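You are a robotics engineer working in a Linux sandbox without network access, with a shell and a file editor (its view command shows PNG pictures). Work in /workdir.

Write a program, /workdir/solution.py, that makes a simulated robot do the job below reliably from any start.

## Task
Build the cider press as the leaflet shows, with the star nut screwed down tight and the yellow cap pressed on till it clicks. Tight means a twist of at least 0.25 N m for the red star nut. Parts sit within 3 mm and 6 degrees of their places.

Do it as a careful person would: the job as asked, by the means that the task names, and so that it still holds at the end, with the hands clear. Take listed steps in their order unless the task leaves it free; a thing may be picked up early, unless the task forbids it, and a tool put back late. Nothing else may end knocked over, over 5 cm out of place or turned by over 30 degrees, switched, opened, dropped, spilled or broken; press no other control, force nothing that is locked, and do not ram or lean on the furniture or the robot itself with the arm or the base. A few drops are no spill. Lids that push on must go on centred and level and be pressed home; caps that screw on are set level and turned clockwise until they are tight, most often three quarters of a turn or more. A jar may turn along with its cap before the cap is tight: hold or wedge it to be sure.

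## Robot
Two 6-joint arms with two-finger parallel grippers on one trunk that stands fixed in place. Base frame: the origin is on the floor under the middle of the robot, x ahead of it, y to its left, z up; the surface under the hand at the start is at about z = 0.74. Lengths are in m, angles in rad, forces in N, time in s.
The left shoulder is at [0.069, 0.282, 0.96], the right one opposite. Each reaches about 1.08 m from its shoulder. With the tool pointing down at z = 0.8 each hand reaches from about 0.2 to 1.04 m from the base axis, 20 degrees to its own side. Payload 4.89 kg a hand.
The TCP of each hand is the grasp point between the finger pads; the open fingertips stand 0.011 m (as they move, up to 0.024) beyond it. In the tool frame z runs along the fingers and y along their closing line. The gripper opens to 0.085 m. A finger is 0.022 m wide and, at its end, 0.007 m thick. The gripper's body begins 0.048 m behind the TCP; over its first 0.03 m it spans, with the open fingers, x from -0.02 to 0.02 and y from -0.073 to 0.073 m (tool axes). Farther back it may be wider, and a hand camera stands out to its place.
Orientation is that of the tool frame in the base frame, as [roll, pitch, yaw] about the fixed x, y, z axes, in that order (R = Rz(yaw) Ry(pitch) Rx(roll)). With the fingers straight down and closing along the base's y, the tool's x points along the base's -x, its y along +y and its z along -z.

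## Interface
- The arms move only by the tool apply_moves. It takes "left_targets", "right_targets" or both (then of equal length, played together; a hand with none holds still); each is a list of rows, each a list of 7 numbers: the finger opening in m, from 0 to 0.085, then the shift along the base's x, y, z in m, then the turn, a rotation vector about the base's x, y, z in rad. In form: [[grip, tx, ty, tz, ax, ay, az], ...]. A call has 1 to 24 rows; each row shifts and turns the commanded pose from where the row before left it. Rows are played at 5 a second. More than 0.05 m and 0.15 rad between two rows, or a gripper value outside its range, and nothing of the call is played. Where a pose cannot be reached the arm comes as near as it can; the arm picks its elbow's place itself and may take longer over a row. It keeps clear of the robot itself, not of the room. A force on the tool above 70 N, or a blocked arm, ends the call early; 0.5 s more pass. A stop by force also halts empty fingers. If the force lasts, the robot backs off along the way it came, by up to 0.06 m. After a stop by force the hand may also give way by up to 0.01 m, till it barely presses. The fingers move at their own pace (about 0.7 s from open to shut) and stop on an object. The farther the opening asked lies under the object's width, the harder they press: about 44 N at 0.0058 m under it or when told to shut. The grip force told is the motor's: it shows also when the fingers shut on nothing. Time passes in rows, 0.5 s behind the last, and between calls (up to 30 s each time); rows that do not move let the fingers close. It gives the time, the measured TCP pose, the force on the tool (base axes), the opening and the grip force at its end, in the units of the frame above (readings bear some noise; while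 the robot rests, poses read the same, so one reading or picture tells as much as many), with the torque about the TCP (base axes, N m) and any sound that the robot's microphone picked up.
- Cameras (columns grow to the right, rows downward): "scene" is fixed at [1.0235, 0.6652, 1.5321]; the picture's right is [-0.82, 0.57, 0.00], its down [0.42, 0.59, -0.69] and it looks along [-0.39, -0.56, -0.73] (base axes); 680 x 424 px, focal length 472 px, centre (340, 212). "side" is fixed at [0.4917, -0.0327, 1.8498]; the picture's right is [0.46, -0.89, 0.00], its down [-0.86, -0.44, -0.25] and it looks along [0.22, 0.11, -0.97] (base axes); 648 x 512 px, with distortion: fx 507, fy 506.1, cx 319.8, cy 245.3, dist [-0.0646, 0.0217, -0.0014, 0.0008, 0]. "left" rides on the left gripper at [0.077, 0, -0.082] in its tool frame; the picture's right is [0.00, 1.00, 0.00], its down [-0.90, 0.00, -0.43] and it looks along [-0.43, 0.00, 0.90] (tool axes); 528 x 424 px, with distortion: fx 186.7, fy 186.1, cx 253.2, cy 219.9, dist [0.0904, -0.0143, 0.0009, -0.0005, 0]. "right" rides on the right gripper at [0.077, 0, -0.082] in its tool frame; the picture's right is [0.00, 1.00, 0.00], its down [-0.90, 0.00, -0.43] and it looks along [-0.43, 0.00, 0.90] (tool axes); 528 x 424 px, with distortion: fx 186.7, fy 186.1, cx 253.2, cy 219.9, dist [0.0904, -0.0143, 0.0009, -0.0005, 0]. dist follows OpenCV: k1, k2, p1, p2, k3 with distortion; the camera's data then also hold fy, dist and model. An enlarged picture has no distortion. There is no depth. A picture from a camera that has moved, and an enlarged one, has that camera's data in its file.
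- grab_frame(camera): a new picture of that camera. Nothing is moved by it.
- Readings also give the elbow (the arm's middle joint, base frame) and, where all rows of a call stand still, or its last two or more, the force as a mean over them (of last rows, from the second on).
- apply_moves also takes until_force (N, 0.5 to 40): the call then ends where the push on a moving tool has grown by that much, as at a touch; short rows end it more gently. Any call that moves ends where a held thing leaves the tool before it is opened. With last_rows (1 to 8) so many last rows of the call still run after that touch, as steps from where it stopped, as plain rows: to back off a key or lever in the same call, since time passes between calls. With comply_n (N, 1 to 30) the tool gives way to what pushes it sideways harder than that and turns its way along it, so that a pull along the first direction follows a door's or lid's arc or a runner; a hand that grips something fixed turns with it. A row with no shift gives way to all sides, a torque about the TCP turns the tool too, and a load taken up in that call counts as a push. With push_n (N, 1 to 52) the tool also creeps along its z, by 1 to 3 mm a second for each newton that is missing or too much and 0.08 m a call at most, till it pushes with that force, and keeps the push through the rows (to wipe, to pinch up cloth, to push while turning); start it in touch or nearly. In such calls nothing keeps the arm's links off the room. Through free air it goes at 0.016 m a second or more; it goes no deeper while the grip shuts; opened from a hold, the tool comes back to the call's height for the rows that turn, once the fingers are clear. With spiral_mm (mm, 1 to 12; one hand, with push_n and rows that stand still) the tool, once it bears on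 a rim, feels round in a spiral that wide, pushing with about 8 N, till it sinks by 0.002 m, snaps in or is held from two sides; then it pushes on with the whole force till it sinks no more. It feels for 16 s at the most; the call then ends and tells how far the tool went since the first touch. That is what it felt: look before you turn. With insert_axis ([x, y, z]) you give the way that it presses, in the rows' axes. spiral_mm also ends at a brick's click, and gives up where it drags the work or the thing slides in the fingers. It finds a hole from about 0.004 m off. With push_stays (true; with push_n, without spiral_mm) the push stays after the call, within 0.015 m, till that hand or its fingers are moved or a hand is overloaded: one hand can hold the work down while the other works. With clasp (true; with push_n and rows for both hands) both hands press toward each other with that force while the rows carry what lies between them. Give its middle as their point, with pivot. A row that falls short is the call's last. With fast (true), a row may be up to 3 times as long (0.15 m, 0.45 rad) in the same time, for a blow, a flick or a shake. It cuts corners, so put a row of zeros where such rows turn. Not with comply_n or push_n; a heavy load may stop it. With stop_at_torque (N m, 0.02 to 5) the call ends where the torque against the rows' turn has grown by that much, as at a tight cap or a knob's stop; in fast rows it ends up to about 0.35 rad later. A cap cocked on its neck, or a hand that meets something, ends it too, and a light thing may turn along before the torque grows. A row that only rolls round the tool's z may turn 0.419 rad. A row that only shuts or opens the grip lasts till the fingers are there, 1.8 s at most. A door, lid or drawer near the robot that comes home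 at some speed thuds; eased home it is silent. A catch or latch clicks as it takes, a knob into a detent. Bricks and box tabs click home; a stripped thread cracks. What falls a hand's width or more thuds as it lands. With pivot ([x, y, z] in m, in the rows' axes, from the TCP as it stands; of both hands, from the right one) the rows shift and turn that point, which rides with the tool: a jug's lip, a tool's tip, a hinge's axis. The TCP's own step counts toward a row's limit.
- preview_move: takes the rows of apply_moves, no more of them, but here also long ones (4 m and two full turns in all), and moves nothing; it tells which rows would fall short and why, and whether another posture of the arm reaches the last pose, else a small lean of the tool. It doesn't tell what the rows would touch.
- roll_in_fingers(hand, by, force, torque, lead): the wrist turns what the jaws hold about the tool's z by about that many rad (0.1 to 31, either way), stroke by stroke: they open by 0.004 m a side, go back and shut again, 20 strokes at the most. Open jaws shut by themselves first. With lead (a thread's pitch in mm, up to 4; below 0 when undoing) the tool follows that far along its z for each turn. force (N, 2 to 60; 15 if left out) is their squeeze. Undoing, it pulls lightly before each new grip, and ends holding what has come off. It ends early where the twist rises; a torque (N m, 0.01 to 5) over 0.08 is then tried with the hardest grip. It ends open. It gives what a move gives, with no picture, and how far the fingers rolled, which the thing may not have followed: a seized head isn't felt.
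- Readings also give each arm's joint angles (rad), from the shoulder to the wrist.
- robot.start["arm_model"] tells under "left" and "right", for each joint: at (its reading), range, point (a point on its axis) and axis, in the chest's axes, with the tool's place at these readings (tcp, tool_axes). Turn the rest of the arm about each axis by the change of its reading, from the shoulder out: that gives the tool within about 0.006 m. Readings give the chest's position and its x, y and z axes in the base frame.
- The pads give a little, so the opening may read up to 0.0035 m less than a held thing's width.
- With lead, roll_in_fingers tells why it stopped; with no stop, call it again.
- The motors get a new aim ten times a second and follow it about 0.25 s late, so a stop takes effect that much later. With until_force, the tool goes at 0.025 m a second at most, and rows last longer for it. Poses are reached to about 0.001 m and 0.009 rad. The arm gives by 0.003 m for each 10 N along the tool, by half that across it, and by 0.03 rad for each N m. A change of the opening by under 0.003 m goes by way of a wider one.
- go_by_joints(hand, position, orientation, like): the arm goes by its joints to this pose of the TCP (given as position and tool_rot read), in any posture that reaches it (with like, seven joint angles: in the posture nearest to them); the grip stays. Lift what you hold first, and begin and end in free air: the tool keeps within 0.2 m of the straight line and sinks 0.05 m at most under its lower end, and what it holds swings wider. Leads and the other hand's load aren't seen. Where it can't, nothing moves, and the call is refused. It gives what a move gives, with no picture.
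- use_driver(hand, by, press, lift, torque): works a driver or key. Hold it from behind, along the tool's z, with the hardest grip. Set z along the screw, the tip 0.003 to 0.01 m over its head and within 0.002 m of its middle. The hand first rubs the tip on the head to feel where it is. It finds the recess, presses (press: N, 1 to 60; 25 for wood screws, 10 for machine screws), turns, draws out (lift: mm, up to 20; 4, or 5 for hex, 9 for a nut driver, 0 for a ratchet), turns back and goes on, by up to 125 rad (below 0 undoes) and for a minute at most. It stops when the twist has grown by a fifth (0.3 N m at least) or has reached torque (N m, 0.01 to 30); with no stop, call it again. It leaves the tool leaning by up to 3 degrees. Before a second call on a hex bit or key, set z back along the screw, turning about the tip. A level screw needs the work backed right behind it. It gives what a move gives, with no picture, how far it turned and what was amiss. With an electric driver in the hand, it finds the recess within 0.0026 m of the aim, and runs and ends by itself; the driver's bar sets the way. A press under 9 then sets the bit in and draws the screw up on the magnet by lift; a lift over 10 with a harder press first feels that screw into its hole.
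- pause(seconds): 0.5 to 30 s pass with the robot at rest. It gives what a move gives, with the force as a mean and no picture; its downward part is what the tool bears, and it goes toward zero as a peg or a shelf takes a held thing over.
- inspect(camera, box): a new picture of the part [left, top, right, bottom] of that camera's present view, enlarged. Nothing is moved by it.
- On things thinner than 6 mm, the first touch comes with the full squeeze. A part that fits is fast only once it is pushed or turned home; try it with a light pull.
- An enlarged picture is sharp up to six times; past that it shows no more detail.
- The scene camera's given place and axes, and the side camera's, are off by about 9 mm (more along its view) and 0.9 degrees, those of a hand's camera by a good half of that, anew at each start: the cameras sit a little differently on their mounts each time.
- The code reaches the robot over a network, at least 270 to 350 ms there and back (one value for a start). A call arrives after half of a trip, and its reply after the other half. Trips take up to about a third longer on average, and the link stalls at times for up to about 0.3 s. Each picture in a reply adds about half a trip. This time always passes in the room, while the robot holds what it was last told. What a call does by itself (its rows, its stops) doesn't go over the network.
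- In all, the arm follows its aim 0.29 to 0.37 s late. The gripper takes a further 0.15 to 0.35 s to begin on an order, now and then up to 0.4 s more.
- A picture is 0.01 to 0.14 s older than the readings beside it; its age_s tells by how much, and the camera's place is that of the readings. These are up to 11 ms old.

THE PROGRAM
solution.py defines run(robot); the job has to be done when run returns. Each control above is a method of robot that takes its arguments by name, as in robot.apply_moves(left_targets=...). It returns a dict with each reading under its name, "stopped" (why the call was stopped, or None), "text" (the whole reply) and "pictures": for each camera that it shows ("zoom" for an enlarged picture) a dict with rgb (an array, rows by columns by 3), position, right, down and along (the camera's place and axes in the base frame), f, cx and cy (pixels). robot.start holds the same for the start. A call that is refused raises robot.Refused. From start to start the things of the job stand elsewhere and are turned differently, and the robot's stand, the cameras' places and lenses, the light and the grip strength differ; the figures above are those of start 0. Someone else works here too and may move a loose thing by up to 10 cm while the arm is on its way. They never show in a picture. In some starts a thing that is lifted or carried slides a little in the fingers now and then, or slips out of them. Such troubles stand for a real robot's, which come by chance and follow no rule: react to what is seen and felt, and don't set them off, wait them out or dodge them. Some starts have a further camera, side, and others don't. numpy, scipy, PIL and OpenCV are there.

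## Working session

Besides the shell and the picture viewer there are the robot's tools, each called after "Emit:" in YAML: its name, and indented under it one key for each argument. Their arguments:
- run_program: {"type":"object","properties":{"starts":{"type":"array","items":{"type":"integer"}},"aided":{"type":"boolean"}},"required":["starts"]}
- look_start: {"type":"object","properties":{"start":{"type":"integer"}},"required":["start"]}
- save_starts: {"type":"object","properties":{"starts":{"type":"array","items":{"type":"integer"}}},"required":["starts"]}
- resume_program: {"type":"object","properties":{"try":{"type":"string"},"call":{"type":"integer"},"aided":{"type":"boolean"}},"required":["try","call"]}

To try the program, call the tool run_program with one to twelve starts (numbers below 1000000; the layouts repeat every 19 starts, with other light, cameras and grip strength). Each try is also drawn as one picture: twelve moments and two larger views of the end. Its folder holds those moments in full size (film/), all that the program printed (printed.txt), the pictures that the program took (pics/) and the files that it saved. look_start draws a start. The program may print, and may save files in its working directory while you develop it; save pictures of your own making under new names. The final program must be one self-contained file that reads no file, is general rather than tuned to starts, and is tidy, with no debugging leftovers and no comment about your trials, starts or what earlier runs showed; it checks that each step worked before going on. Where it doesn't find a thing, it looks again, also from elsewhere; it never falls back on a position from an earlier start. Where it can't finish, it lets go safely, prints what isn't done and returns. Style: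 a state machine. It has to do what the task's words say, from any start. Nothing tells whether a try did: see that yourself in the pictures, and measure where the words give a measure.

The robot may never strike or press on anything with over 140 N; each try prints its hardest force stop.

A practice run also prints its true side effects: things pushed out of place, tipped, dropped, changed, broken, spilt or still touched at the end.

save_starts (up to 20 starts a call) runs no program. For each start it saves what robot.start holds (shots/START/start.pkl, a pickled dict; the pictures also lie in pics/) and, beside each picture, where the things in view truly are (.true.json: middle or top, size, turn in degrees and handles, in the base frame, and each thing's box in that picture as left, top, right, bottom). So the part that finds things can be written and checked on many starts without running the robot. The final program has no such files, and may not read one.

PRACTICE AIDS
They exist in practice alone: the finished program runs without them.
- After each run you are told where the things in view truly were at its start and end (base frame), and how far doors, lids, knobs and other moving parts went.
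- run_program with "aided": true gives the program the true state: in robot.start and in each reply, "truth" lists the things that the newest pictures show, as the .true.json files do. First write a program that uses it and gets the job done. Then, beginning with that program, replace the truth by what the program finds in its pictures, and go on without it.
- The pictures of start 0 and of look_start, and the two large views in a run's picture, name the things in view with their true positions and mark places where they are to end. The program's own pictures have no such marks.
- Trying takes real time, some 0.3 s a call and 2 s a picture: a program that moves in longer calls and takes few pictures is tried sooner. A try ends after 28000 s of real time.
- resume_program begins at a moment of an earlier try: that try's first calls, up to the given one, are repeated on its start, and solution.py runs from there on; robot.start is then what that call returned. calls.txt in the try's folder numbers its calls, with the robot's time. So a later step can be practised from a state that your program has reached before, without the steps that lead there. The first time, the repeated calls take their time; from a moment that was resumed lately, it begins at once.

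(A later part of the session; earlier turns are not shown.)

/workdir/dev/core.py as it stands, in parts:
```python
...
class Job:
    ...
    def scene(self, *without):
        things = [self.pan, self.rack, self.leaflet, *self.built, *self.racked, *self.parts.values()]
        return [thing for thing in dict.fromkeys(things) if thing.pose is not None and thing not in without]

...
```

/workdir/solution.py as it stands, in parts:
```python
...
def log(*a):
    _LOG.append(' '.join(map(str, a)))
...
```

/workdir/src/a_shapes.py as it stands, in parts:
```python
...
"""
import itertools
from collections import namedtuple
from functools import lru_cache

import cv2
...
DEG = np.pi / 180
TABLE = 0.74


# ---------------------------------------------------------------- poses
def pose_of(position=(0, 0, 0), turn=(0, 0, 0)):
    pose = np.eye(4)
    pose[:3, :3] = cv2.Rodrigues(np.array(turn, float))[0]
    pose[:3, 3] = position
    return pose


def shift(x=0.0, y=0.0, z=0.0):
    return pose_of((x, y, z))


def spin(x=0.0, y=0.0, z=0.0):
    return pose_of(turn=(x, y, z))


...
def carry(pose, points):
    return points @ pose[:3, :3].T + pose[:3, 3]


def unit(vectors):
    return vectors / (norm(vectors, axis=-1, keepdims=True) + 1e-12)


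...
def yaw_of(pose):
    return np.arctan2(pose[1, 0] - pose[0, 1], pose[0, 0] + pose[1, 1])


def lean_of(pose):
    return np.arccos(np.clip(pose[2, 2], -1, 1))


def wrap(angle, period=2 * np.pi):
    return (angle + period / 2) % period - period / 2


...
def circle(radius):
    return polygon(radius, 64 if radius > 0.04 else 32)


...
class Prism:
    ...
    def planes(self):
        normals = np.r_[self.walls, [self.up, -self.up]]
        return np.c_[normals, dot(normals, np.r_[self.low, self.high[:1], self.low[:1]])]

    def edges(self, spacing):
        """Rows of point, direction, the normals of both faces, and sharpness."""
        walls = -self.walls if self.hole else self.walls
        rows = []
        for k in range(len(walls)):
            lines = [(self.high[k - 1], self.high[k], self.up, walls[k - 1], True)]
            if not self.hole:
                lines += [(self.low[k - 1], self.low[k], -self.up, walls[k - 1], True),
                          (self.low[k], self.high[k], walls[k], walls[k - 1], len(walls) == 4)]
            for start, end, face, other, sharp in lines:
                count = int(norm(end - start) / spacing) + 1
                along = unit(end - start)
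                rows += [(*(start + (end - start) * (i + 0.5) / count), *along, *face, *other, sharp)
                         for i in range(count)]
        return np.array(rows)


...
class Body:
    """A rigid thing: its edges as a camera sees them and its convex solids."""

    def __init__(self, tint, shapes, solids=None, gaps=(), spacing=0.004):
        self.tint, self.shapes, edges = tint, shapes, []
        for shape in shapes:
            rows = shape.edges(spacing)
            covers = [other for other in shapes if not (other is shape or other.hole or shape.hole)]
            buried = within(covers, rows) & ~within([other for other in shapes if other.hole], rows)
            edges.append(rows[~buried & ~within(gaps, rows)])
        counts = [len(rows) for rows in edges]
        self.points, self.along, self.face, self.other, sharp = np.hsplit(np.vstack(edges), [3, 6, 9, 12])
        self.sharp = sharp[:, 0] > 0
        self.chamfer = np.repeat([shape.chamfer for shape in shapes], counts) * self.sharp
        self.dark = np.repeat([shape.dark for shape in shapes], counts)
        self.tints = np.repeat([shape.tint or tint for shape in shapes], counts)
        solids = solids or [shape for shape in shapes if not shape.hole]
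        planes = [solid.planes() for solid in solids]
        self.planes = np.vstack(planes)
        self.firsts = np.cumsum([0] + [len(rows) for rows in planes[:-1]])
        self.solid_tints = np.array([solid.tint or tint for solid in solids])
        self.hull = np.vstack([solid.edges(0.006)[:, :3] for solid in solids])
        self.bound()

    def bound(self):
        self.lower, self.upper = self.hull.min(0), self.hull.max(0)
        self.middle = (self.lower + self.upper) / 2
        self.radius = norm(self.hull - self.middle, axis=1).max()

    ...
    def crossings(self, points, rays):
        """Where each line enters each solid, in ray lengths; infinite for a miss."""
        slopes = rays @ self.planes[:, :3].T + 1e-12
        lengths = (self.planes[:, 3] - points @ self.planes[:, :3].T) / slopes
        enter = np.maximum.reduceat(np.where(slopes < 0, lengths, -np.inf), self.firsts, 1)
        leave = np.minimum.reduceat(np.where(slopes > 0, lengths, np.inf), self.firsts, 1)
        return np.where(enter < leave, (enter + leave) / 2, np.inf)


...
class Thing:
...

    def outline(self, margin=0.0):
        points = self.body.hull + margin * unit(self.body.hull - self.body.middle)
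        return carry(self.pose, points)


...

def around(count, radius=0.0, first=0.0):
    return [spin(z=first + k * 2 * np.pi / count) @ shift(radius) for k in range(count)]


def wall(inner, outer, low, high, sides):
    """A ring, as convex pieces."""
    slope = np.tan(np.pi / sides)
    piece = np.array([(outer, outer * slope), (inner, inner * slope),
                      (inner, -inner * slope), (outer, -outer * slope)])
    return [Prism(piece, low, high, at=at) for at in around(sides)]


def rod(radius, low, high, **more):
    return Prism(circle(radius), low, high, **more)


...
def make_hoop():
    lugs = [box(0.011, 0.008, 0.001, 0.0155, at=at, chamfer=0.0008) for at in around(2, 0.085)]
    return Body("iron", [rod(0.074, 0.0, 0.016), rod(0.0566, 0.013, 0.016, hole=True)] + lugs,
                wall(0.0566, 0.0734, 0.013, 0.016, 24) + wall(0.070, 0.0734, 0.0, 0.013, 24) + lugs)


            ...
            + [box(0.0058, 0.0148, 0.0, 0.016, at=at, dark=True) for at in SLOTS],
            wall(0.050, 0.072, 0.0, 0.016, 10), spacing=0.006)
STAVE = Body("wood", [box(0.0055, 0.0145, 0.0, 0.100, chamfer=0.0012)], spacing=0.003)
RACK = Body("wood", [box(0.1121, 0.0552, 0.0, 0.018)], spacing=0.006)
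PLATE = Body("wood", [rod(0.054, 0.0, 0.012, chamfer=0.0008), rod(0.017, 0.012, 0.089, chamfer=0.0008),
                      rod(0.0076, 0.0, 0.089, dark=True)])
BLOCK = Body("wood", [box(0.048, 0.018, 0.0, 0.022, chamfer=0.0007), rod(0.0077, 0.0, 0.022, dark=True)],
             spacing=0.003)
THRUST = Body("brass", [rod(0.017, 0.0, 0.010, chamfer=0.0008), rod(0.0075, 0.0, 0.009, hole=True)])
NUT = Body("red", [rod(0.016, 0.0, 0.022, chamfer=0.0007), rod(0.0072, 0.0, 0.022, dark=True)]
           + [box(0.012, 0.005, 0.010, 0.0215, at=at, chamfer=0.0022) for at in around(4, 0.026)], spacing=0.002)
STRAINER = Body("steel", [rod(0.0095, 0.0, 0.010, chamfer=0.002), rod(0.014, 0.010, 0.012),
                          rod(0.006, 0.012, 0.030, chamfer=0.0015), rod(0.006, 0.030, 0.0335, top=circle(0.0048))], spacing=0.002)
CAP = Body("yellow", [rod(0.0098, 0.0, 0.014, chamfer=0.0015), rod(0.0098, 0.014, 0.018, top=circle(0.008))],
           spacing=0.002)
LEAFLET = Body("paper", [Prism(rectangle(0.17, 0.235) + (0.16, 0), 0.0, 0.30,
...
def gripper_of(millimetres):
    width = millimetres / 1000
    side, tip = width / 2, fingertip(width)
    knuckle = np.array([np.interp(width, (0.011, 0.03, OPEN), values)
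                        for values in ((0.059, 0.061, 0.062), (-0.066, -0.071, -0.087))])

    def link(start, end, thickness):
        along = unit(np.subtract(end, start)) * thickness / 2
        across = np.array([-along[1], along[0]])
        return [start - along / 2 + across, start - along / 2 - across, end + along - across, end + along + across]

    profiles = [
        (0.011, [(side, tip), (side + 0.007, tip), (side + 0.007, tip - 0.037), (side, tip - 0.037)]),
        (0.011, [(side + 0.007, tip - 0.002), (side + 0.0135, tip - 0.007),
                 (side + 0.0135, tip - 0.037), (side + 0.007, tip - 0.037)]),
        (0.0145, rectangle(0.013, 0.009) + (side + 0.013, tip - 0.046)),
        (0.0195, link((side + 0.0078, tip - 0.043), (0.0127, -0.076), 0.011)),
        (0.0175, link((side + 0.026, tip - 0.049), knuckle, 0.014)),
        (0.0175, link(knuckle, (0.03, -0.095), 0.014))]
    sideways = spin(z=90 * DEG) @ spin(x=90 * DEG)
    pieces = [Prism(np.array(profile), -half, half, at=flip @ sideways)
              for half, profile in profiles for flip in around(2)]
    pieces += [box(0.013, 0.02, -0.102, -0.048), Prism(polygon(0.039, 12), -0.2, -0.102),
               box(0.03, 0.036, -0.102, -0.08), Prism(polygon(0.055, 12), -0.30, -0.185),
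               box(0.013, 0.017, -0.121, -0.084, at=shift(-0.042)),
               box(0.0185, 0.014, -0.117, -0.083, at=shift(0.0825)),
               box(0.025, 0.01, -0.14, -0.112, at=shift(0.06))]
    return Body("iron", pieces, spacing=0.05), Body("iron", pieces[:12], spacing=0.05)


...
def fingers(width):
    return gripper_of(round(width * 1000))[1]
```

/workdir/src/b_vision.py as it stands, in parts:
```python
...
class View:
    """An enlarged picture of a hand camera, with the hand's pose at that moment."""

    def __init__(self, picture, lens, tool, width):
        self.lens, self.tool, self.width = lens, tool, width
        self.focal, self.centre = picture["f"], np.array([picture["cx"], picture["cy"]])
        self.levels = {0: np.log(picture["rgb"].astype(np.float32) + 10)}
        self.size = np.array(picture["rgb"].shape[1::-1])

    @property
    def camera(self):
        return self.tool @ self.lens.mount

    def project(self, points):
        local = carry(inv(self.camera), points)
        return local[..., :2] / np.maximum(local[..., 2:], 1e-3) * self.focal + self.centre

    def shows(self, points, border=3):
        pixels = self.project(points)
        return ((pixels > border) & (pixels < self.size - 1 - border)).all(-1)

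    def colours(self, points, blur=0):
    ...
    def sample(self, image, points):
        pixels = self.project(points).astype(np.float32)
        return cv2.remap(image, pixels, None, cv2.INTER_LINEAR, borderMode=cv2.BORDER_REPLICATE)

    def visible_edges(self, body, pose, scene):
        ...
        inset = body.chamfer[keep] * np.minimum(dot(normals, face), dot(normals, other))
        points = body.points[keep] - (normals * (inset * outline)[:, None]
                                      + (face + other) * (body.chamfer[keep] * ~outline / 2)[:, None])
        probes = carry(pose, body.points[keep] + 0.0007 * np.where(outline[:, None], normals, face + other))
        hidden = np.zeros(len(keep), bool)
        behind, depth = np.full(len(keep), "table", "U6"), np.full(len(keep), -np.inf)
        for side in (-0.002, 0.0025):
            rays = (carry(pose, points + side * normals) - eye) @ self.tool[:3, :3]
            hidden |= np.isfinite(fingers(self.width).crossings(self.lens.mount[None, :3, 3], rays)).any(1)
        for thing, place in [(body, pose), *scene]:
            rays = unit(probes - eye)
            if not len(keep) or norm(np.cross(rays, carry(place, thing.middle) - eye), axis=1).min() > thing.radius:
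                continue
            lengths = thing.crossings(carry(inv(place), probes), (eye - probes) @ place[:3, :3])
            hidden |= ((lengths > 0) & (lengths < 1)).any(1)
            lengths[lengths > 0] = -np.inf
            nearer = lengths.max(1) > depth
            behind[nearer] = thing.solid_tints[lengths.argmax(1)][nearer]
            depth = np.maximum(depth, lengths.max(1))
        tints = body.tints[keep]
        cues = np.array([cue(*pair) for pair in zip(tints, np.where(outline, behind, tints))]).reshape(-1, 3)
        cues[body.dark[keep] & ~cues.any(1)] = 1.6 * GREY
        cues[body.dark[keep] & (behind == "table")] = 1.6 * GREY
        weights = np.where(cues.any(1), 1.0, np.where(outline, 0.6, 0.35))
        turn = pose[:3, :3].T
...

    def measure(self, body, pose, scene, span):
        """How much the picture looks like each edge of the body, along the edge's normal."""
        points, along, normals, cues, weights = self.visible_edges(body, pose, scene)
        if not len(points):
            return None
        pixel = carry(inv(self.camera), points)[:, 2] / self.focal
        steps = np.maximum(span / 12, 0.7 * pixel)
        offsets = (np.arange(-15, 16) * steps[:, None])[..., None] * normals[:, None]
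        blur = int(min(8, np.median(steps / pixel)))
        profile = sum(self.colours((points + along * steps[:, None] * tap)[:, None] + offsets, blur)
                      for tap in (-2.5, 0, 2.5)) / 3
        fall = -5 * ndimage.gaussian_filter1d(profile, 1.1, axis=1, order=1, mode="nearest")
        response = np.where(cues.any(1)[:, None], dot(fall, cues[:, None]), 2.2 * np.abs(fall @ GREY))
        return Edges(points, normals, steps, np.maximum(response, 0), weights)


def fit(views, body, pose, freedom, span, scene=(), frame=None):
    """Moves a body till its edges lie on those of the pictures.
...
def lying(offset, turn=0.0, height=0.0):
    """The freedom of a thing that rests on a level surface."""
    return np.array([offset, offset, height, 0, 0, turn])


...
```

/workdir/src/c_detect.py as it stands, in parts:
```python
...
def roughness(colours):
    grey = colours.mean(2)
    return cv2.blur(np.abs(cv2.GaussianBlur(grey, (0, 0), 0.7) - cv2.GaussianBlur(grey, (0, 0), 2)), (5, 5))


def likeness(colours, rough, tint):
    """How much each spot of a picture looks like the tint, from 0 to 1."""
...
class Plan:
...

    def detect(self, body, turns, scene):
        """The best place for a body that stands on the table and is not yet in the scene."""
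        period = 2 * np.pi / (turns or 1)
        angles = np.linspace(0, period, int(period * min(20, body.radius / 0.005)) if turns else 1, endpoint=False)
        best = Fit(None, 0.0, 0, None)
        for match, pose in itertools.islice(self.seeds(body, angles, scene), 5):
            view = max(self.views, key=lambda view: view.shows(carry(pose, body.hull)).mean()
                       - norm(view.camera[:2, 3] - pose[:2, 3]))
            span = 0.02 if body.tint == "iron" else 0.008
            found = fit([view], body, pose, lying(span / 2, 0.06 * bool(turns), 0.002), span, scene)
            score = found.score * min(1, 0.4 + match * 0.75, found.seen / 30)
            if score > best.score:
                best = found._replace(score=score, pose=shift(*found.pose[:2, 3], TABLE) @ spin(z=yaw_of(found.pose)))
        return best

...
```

View /workdir/s1.png

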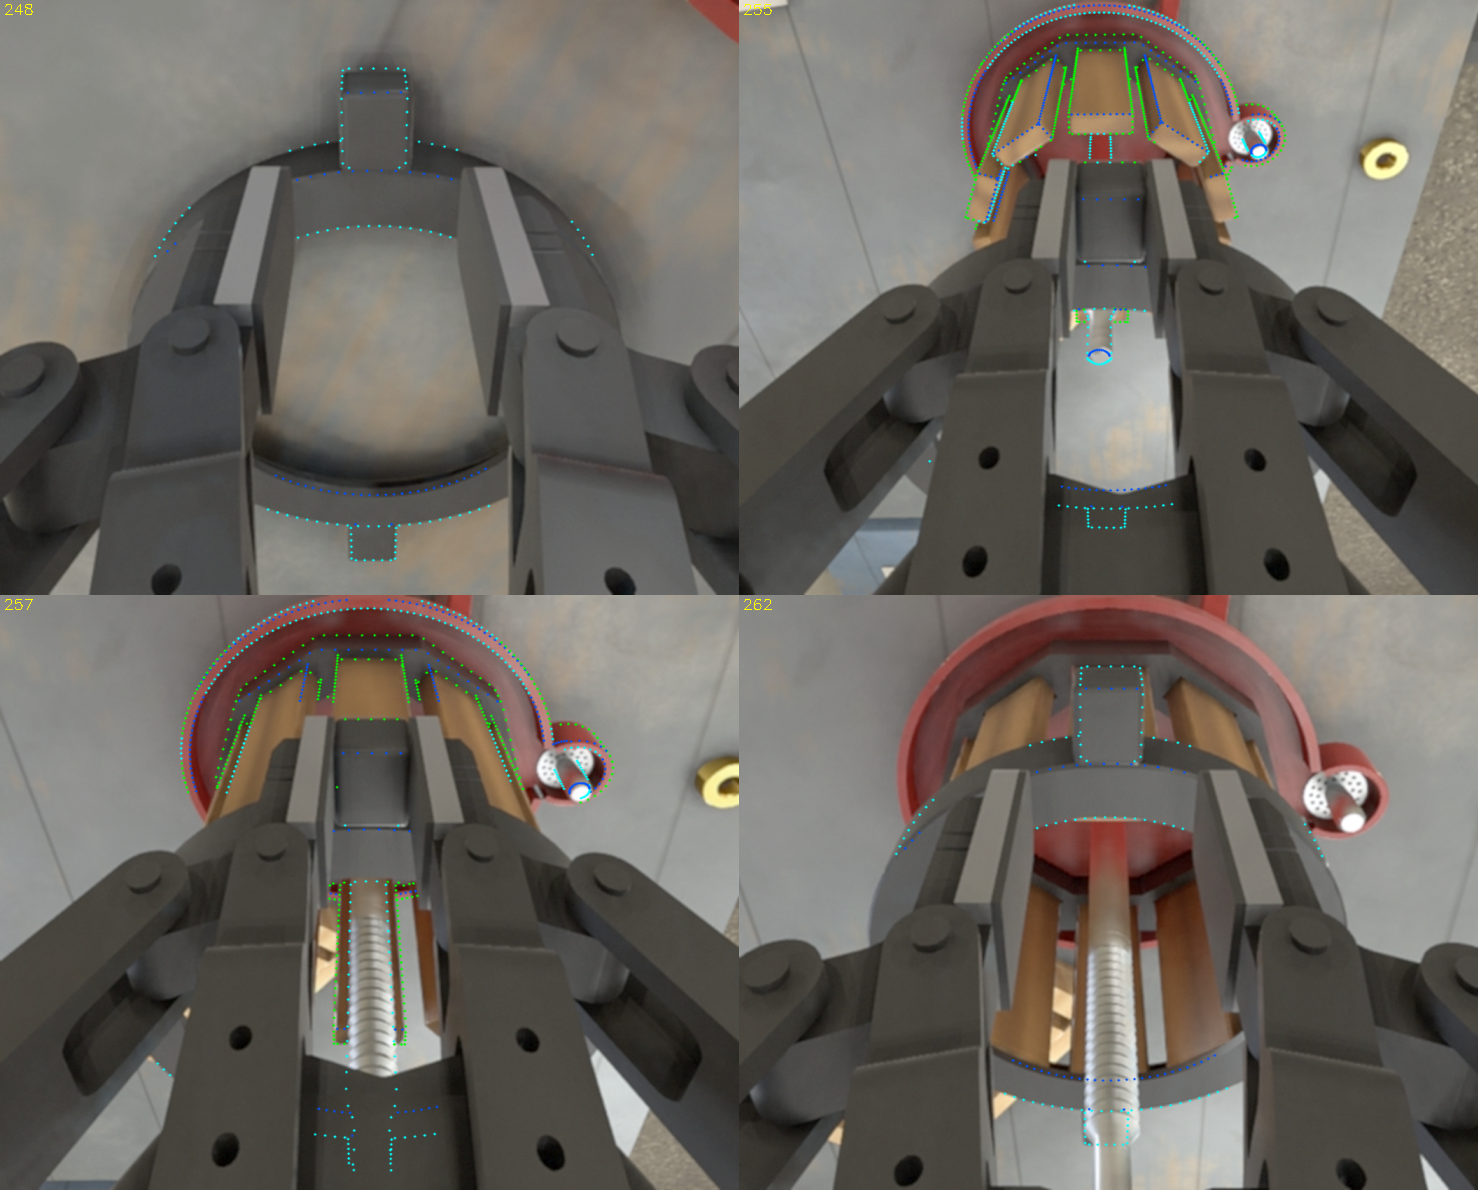

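```bash
cd /workdir; ls runs/008_start54 | head -20; cp -r src dev/src_008; python3 - <<'E'
p='src/a_shapes.py'; s=open(p).read()
def rep(a,b):
    global s
    assert s.count(a)==1,(s.count(a),a); s=s.replace(a,b)
rep('''import itertools
from collections import namedtuple
''','''import itertools
from collections import namedtuple
from contextlib import suppress
''')
rep('''def wrap(angle, period=2 * np.pi):
    return (angle + period / 2) % period - period / 2
''','''def around(count, radius=0.0, first=0.0):
    return [spin(z=first + k * 2 * np.pi / count) @ shift(radius) for k in range(count)]


def levelled(pose, height):
    return shift(*pose[:2, 3], height) @ spin(z=yaw_of(pose))
''')
rep('''def around(count, radius=0.0, first=0.0):
    return [spin(z=first + k * 2 * np.pi / count) @ shift(radius) for k in range(count)]


def wall(''','''def wall(''')
rep('''            if not self.hole:
                lines += [(self.low[k - 1], self.low[k], -self.up, walls[k - 1], True),
                          (self.low[k], self.high[k], walls[k], walls[k - 1], len(walls) == 4)]
''','''            if self.dark or not self.hole:
                lines.append((self.low[k - 1], self.low[k], -self.up, walls[k - 1], True))
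            if not self.hole:
                lines.append((self.low[k], self.high[k], walls[k], walls[k - 1], len(walls) == 4))
''')
rep('''    """A rigid thing: its edges as a camera sees them and its convex solids."""

    def __init__(self, tint, shapes, solids=None, gaps=(), spacing=0.004):
''','''    """A rigid thing: its edges as a camera sees them and its convex solids.

    turns is the number of turns about its axis that look alike, ROUND for any.
    A reversible body also looks alike upside down.
    """

    def __init__(self, tint, shapes, solids=None, gaps=(), spacing=0.004, turns=1, reversible=False):
''')
rep('''        self.bound()

    def bound(self):''','''        self.bound()
        self.round, self.turns = turns == ROUND, around(turns)
        flip = shift(z=self.upper[2]) @ spin(y=np.pi)
        self.alike = self.turns + [flip @ turn for turn in self.turns if reversible]

    def bound(self):''')
rep('''        """Where each line enters each solid, in ray lengths; infinite for a miss."""''','''        """Where each line enters and leaves each solid, in ray lengths; infinite for a miss."""''')
rep('''        return np.where(enter < leave, (enter + leave) / 2, np.inf)''','''        return np.where(enter < leave, [enter, leave], np.inf)''')
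rep('''TABLE = 0.74
''','''TABLE = 0.74
ROUND = 18
''')
rep('''    def outline(self, margin=0.0):''','''    @property
    def middle(self):
        return carry(self.pose, self.body.middle)

    def outline(self, margin=0.0):''')
rep("wall(0.070, 0.0734, 0.0, 0.013, 24) + lugs)","wall(0.070, 0.0734, 0.0, 0.013, 24) + lugs, turns=2)")
rep("wall(0.050, 0.072, 0.0, 0.016, 10), spacing=0.006)","wall(0.050, 0.072, 0.0, 0.016, 10), spacing=0.006, turns=10)")
rep("chamfer=0.0012)], spacing=0.003)","chamfer=0.0012)], spacing=0.003, turns=2, reversible=True)")
rep("0.0, 0.018)], spacing=0.006)","0.0, 0.018)], spacing=0.006, turns=2)")
rep("rod(0.0076, 0.0, 0.089, dark=True)])","rod(0.0076, 0.0, 0.089, dark=True)], turns=ROUND)")
rep("             spacing=0.003)\n","             spacing=0.003, turns=2, reversible=True)\n")
rep("rod(0.0075, 0.0, 0.009, hole=True)])","rod(0.0075, 0.0, 0.009, hole=True)],\n              turns=ROUND, reversible=True)")
rep("for at in around(4, 0.026)], spacing=0.002)","for at in around(4, 0.026)],\n           spacing=0.002, turns=4)")
rep("top=circle(0.0048))], spacing=0.002)","top=circle(0.0048))],\n                spacing=0.002, turns=ROUND)")
rep("""top=circle(0.008))],
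           spacing=0.002)""","""top=circle(0.008)),
                      rod(0.0052, 0.0, 0.009, dark=True)], spacing=0.002, turns=ROUND)""")
rep('Body("iron", pieces[:12], spacing=0.05)','Body("iron", pieces[:13], spacing=0.05)')
open(p,'w').write(s)

p='src/b_vision.py'; s=open(p).read()
rep('''            hidden |= np.isfinite(fingers(self.width).crossings(self.lens.mount[None, :3, 3], rays)).any(1)
        for thing, place in [(body, pose), *scene]:
            rays = unit(probes - eye)
''','''            hidden |= np.isfinite(fingers(self.width).crossings(self.lens.mount[None, :3, 3], rays)[0]).any(1)
        rays = unit(eye - probes)
        for thing, place in [(body, pose), *scene]:
''')
rep('''            lengths = thing.crossings(carry(inv(place), probes), (eye - probes) @ place[:3, :3])
            hidden |= ((lengths > 0) & (lengths < 1)).any(1)
            lengths[lengths > 0] = -np.inf
''','''            enter, lengths = thing.crossings(carry(inv(place), probes), rays @ place[:3, :3])
            hidden |= ((lengths > 0.0025) & (enter < norm(eye - probes, axis=1)[:, None])).any(1)
            lengths[lengths > 0.0025] = -np.inf
''')
rep('''    def measure(self, body''','''    def render(self, scene):
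        """The range and the tint of the known things, for each fourth pixel."""
        pixels = np.dstack(np.meshgrid(*(np.arange(1.5, length, 4) for length in self.size)))
        rays = unit(np.dstack([(pixels - self.centre) / self.focal, np.ones(pixels.shape[:2])])) @ self.camera[:3, :3].T
        eye = self.camera[:3, 3]
        ranges, tints = np.full(rays.shape[:2], 9.0), np.full(rays.shape[:2], "table", "U6")
        for body, pose in [*scene, (fingers(self.width), self.tool)]:
            near = norm(np.cross(rays, carry(pose, body.middle) - eye), axis=2) < body.radius
            enter = np.abs(body.crossings(carry(inv(pose), eye)[None], rays[near] @ pose[:3, :3])[0])
            tints[near] = np.where(enter.min(1) < ranges[near], body.solid_tints[enter.argmin(1)], tints[near])
            ranges[near] = np.minimum(ranges[near], enter.min(1))
        return ranges, tints

    def measure(self, body''')
open(p,'w').write(s)

p='src/c_detect.py'; s=open(p).read()
rep('''    def detect(self, body, turns, scene):
        """The best place for a body that stands on the table and is not yet in the scene."""
        period = 2 * np.pi / (turns or 1)
        angles = np.linspace(0, period, int(period * min(20, body.radius / 0.005)) if turns else 1, endpoint=False)
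''','''    def detect(self, body, scene):
        """The best place for a body that stands on the table and is not yet in the scene."""
        period = 2 * np.pi / len(body.turns)
        angles = np.linspace(0, period, 1 if body.round else int(period * min(20, body.radius / 0.005)), endpoint=False)
''')
rep('''            span = 0.02 if body.tint == "iron" else 0.008
            found = fit([view], body, pose, lying(span / 2, 0.06 * bool(turns), 0.002), span, scene)
''','''            span = 0.02 if body.tint == "iron" else 0.013
            found = fit([view], body, pose, lying(span / 2, 0 if body.round else 0.06, 0.002), span, scene)
''')
rep("pose=shift(*found.pose[:2, 3], TABLE) @ spin(z=yaw_of(found.pose)))","pose=levelled(found.pose, TABLE))")
s+='''

# ---------------------------------------------------------------- finding a lost part, however it lies

LOOKALIKES = [{"wood", "brass", "yellow"}, {"red"}, {"iron", "steel"}]


class Volume:
    """How much each spot of a box of space looks like a thing of one tint that is not in the scene."""

    def __init__(self, views, tint, scene, lower, upper, cell):
        self.views, self.scene, self.cell = views, scene, cell
        self.lower = np.maximum(lower, (-9, -9, TABLE - cell / 2))
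        self.points = np.stack(np.meshgrid(*(np.arange(low, high, cell) for low, high in zip(self.lower, upper)),
                                           indexing="ij"), -1)
        spots = self.points.reshape(len(self.points), -1, 3)
        total, count = np.zeros((2, *spots.shape[:2]))
        similar = ["paper", *next(group for group in LOOKALIKES if tint in group)]
        for view in views:
            ranges, tints = view.render(scene)
            ranges, explained = (cv2.resize(np.float32(image), view.size, interpolation=cv2.INTER_NEAREST) for image in
                                 (ndimage.minimum_filter(ranges, 2), ndimage.maximum_filter(np.isin(tints, similar), 3)))
            colours = cv2.GaussianBlur(view.levels[0], (0, 0), 1)
            evidence = np.interp(likeness(colours, roughness(view.levels[0]), tint), (0.15, 0.6), (-1.5, 1))
            evidence = np.minimum(evidence, 1 - explained)
            evidence = np.where(colours.min(2) > np.log(225), np.maximum(evidence, 0), evidence)
            seen = view.shows(spots) & (norm(spots - view.camera[:3, 3], axis=2) < view.sample(ranges, spots))
            total += seen * view.sample(np.float32(evidence), spots)
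            count += seen
        self.field = (total / np.maximum(count, 3)).reshape(self.points.shape[:3])
        self.field[..., 0] = -1.5

    def support(self, points):
        """The mean of the field over each set of points."""
        cells = np.moveaxis((points - self.lower) / self.cell, -1, 0)
        return ndimage.map_coordinates(self.field, cells, order=1, cval=-1.5).mean(-1)

    def guesses(self, body):
        """Poses at which the body covers much of the field: different ones, the best first."""
        random = np.random.default_rng(0)
        inner = filling(body)
        weights = np.clip(ndimage.uniform_filter(self.field, 3), 1e-4, 1).ravel() ** 2
        turns = Rotation.concatenate([Rotation.random(12000, random_state=0), Rotation.from_euler(
            "ZYZ", np.c_[random.uniform(0, 7, 12000), random.choice([0, 0, 1, 1, 2], 12000) * np.pi / 2,
                         random.integers(2, size=12000) * np.pi / 2])]).as_matrix()
        places = (random.choice(self.points.reshape(-1, 3), len(turns), p=weights / weights.sum())
                  - np.einsum("nij,nj->ni", turns, random.choice(inner, len(turns))))
        scores = self.support(inner @ turns.swapaxes(1, 2) + places[:, None])
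        places, turns, scores = (values[np.argsort(-scores)[:1000]] for values in (places, turns, scores))
        for reach in np.geomspace(0.006, 0.001, 30):
            moved = places + random.normal(size=places.shape) * reach / 2
            turned = Rotation.from_rotvec(random.normal(size=places.shape) * min(0.03, reach / body.radius / 2)
                                          ).as_matrix() @ turns
            tried = self.support(inner @ turned.swapaxes(1, 2) + moved[:, None])
            better = tried > scores
            places[better], turns[better], scores[better] = moved[better], turned[better], tried[better]
        while scores.max() > 0:
            best = scores.argmax()
            pose = pose_of(places[best], Rotation.from_matrix(turns[best]).as_rotvec()) @ pose_of(-body.middle)
            yield pose
            apart = norm(places - places[best], axis=1)
            agreement = np.einsum("nij,kij->nk", turns, np.array([pose @ turn for turn in body.alike])[:, :3, :3]).max(1)
            scores[apart < body.radius + 0.01] *= 0.9
            scores[(apart < 0.012) & (agreement > 1 + 2 * np.cos(0.5))] = 0

    def locate(self, body, hints=()):
        """Fits the body at the hints and at the best guesses; the results, the best first."""
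        results = []
        for pose in [*hints, *itertools.islice(self.guesses(body), 20)]:
            views = [view for view in self.views if view.shows(carry(pose, body.middle))]
            tilt = min(0.2, 0.006 / body.radius)
            found = fit(views, body, pose, (0.004, 0.004, 0.004, tilt, tilt, tilt), 0.008, self.scene,
                        pose_of(carry(pose, body.middle)))
            support = self.support(carry(found.pose, filling(body) + body.middle)[None])[0]
            results.append(found._replace(score=found.score * min(1, found.seen / 50) * min(1, 0.8 + 0.5 * support),
                                          pose=tidied(body, found.pose)))
        return sorted(results, key=lambda found: -found.score)


@lru_cache(None)
def filling(body):
    """Points spread through a body, from its middle."""
    points = np.random.default_rng(0).uniform(body.lower, body.upper, (3000, 3))
    heights = np.maximum.reduceat(points @ body.planes[:, :3].T - body.planes[:, 3], body.firsts, 1)
    return points[heights.min(1) < 0][:80] - body.middle


def tidied(body, pose):
    """The pose with the body's axis upward if it may be, and level if it stands on the table."""
    pose = max((pose @ turn for turn in body.alike), key=lambda pose: pose[2, 2])
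    if lean_of(pose) < 0.12 and abs(pose[2, 3] - TABLE) < 0.004:
        return levelled(pose, TABLE)
    return pose @ spin(z=np.arctan2(pose[2, 1], pose[2, 0])) if body.round else pose
'''
open(p,'w').write(s)
E
```

```text
calls.txt
film
film.png
fits.pkl
log.txt
pics
printed.txt
solution.py
```

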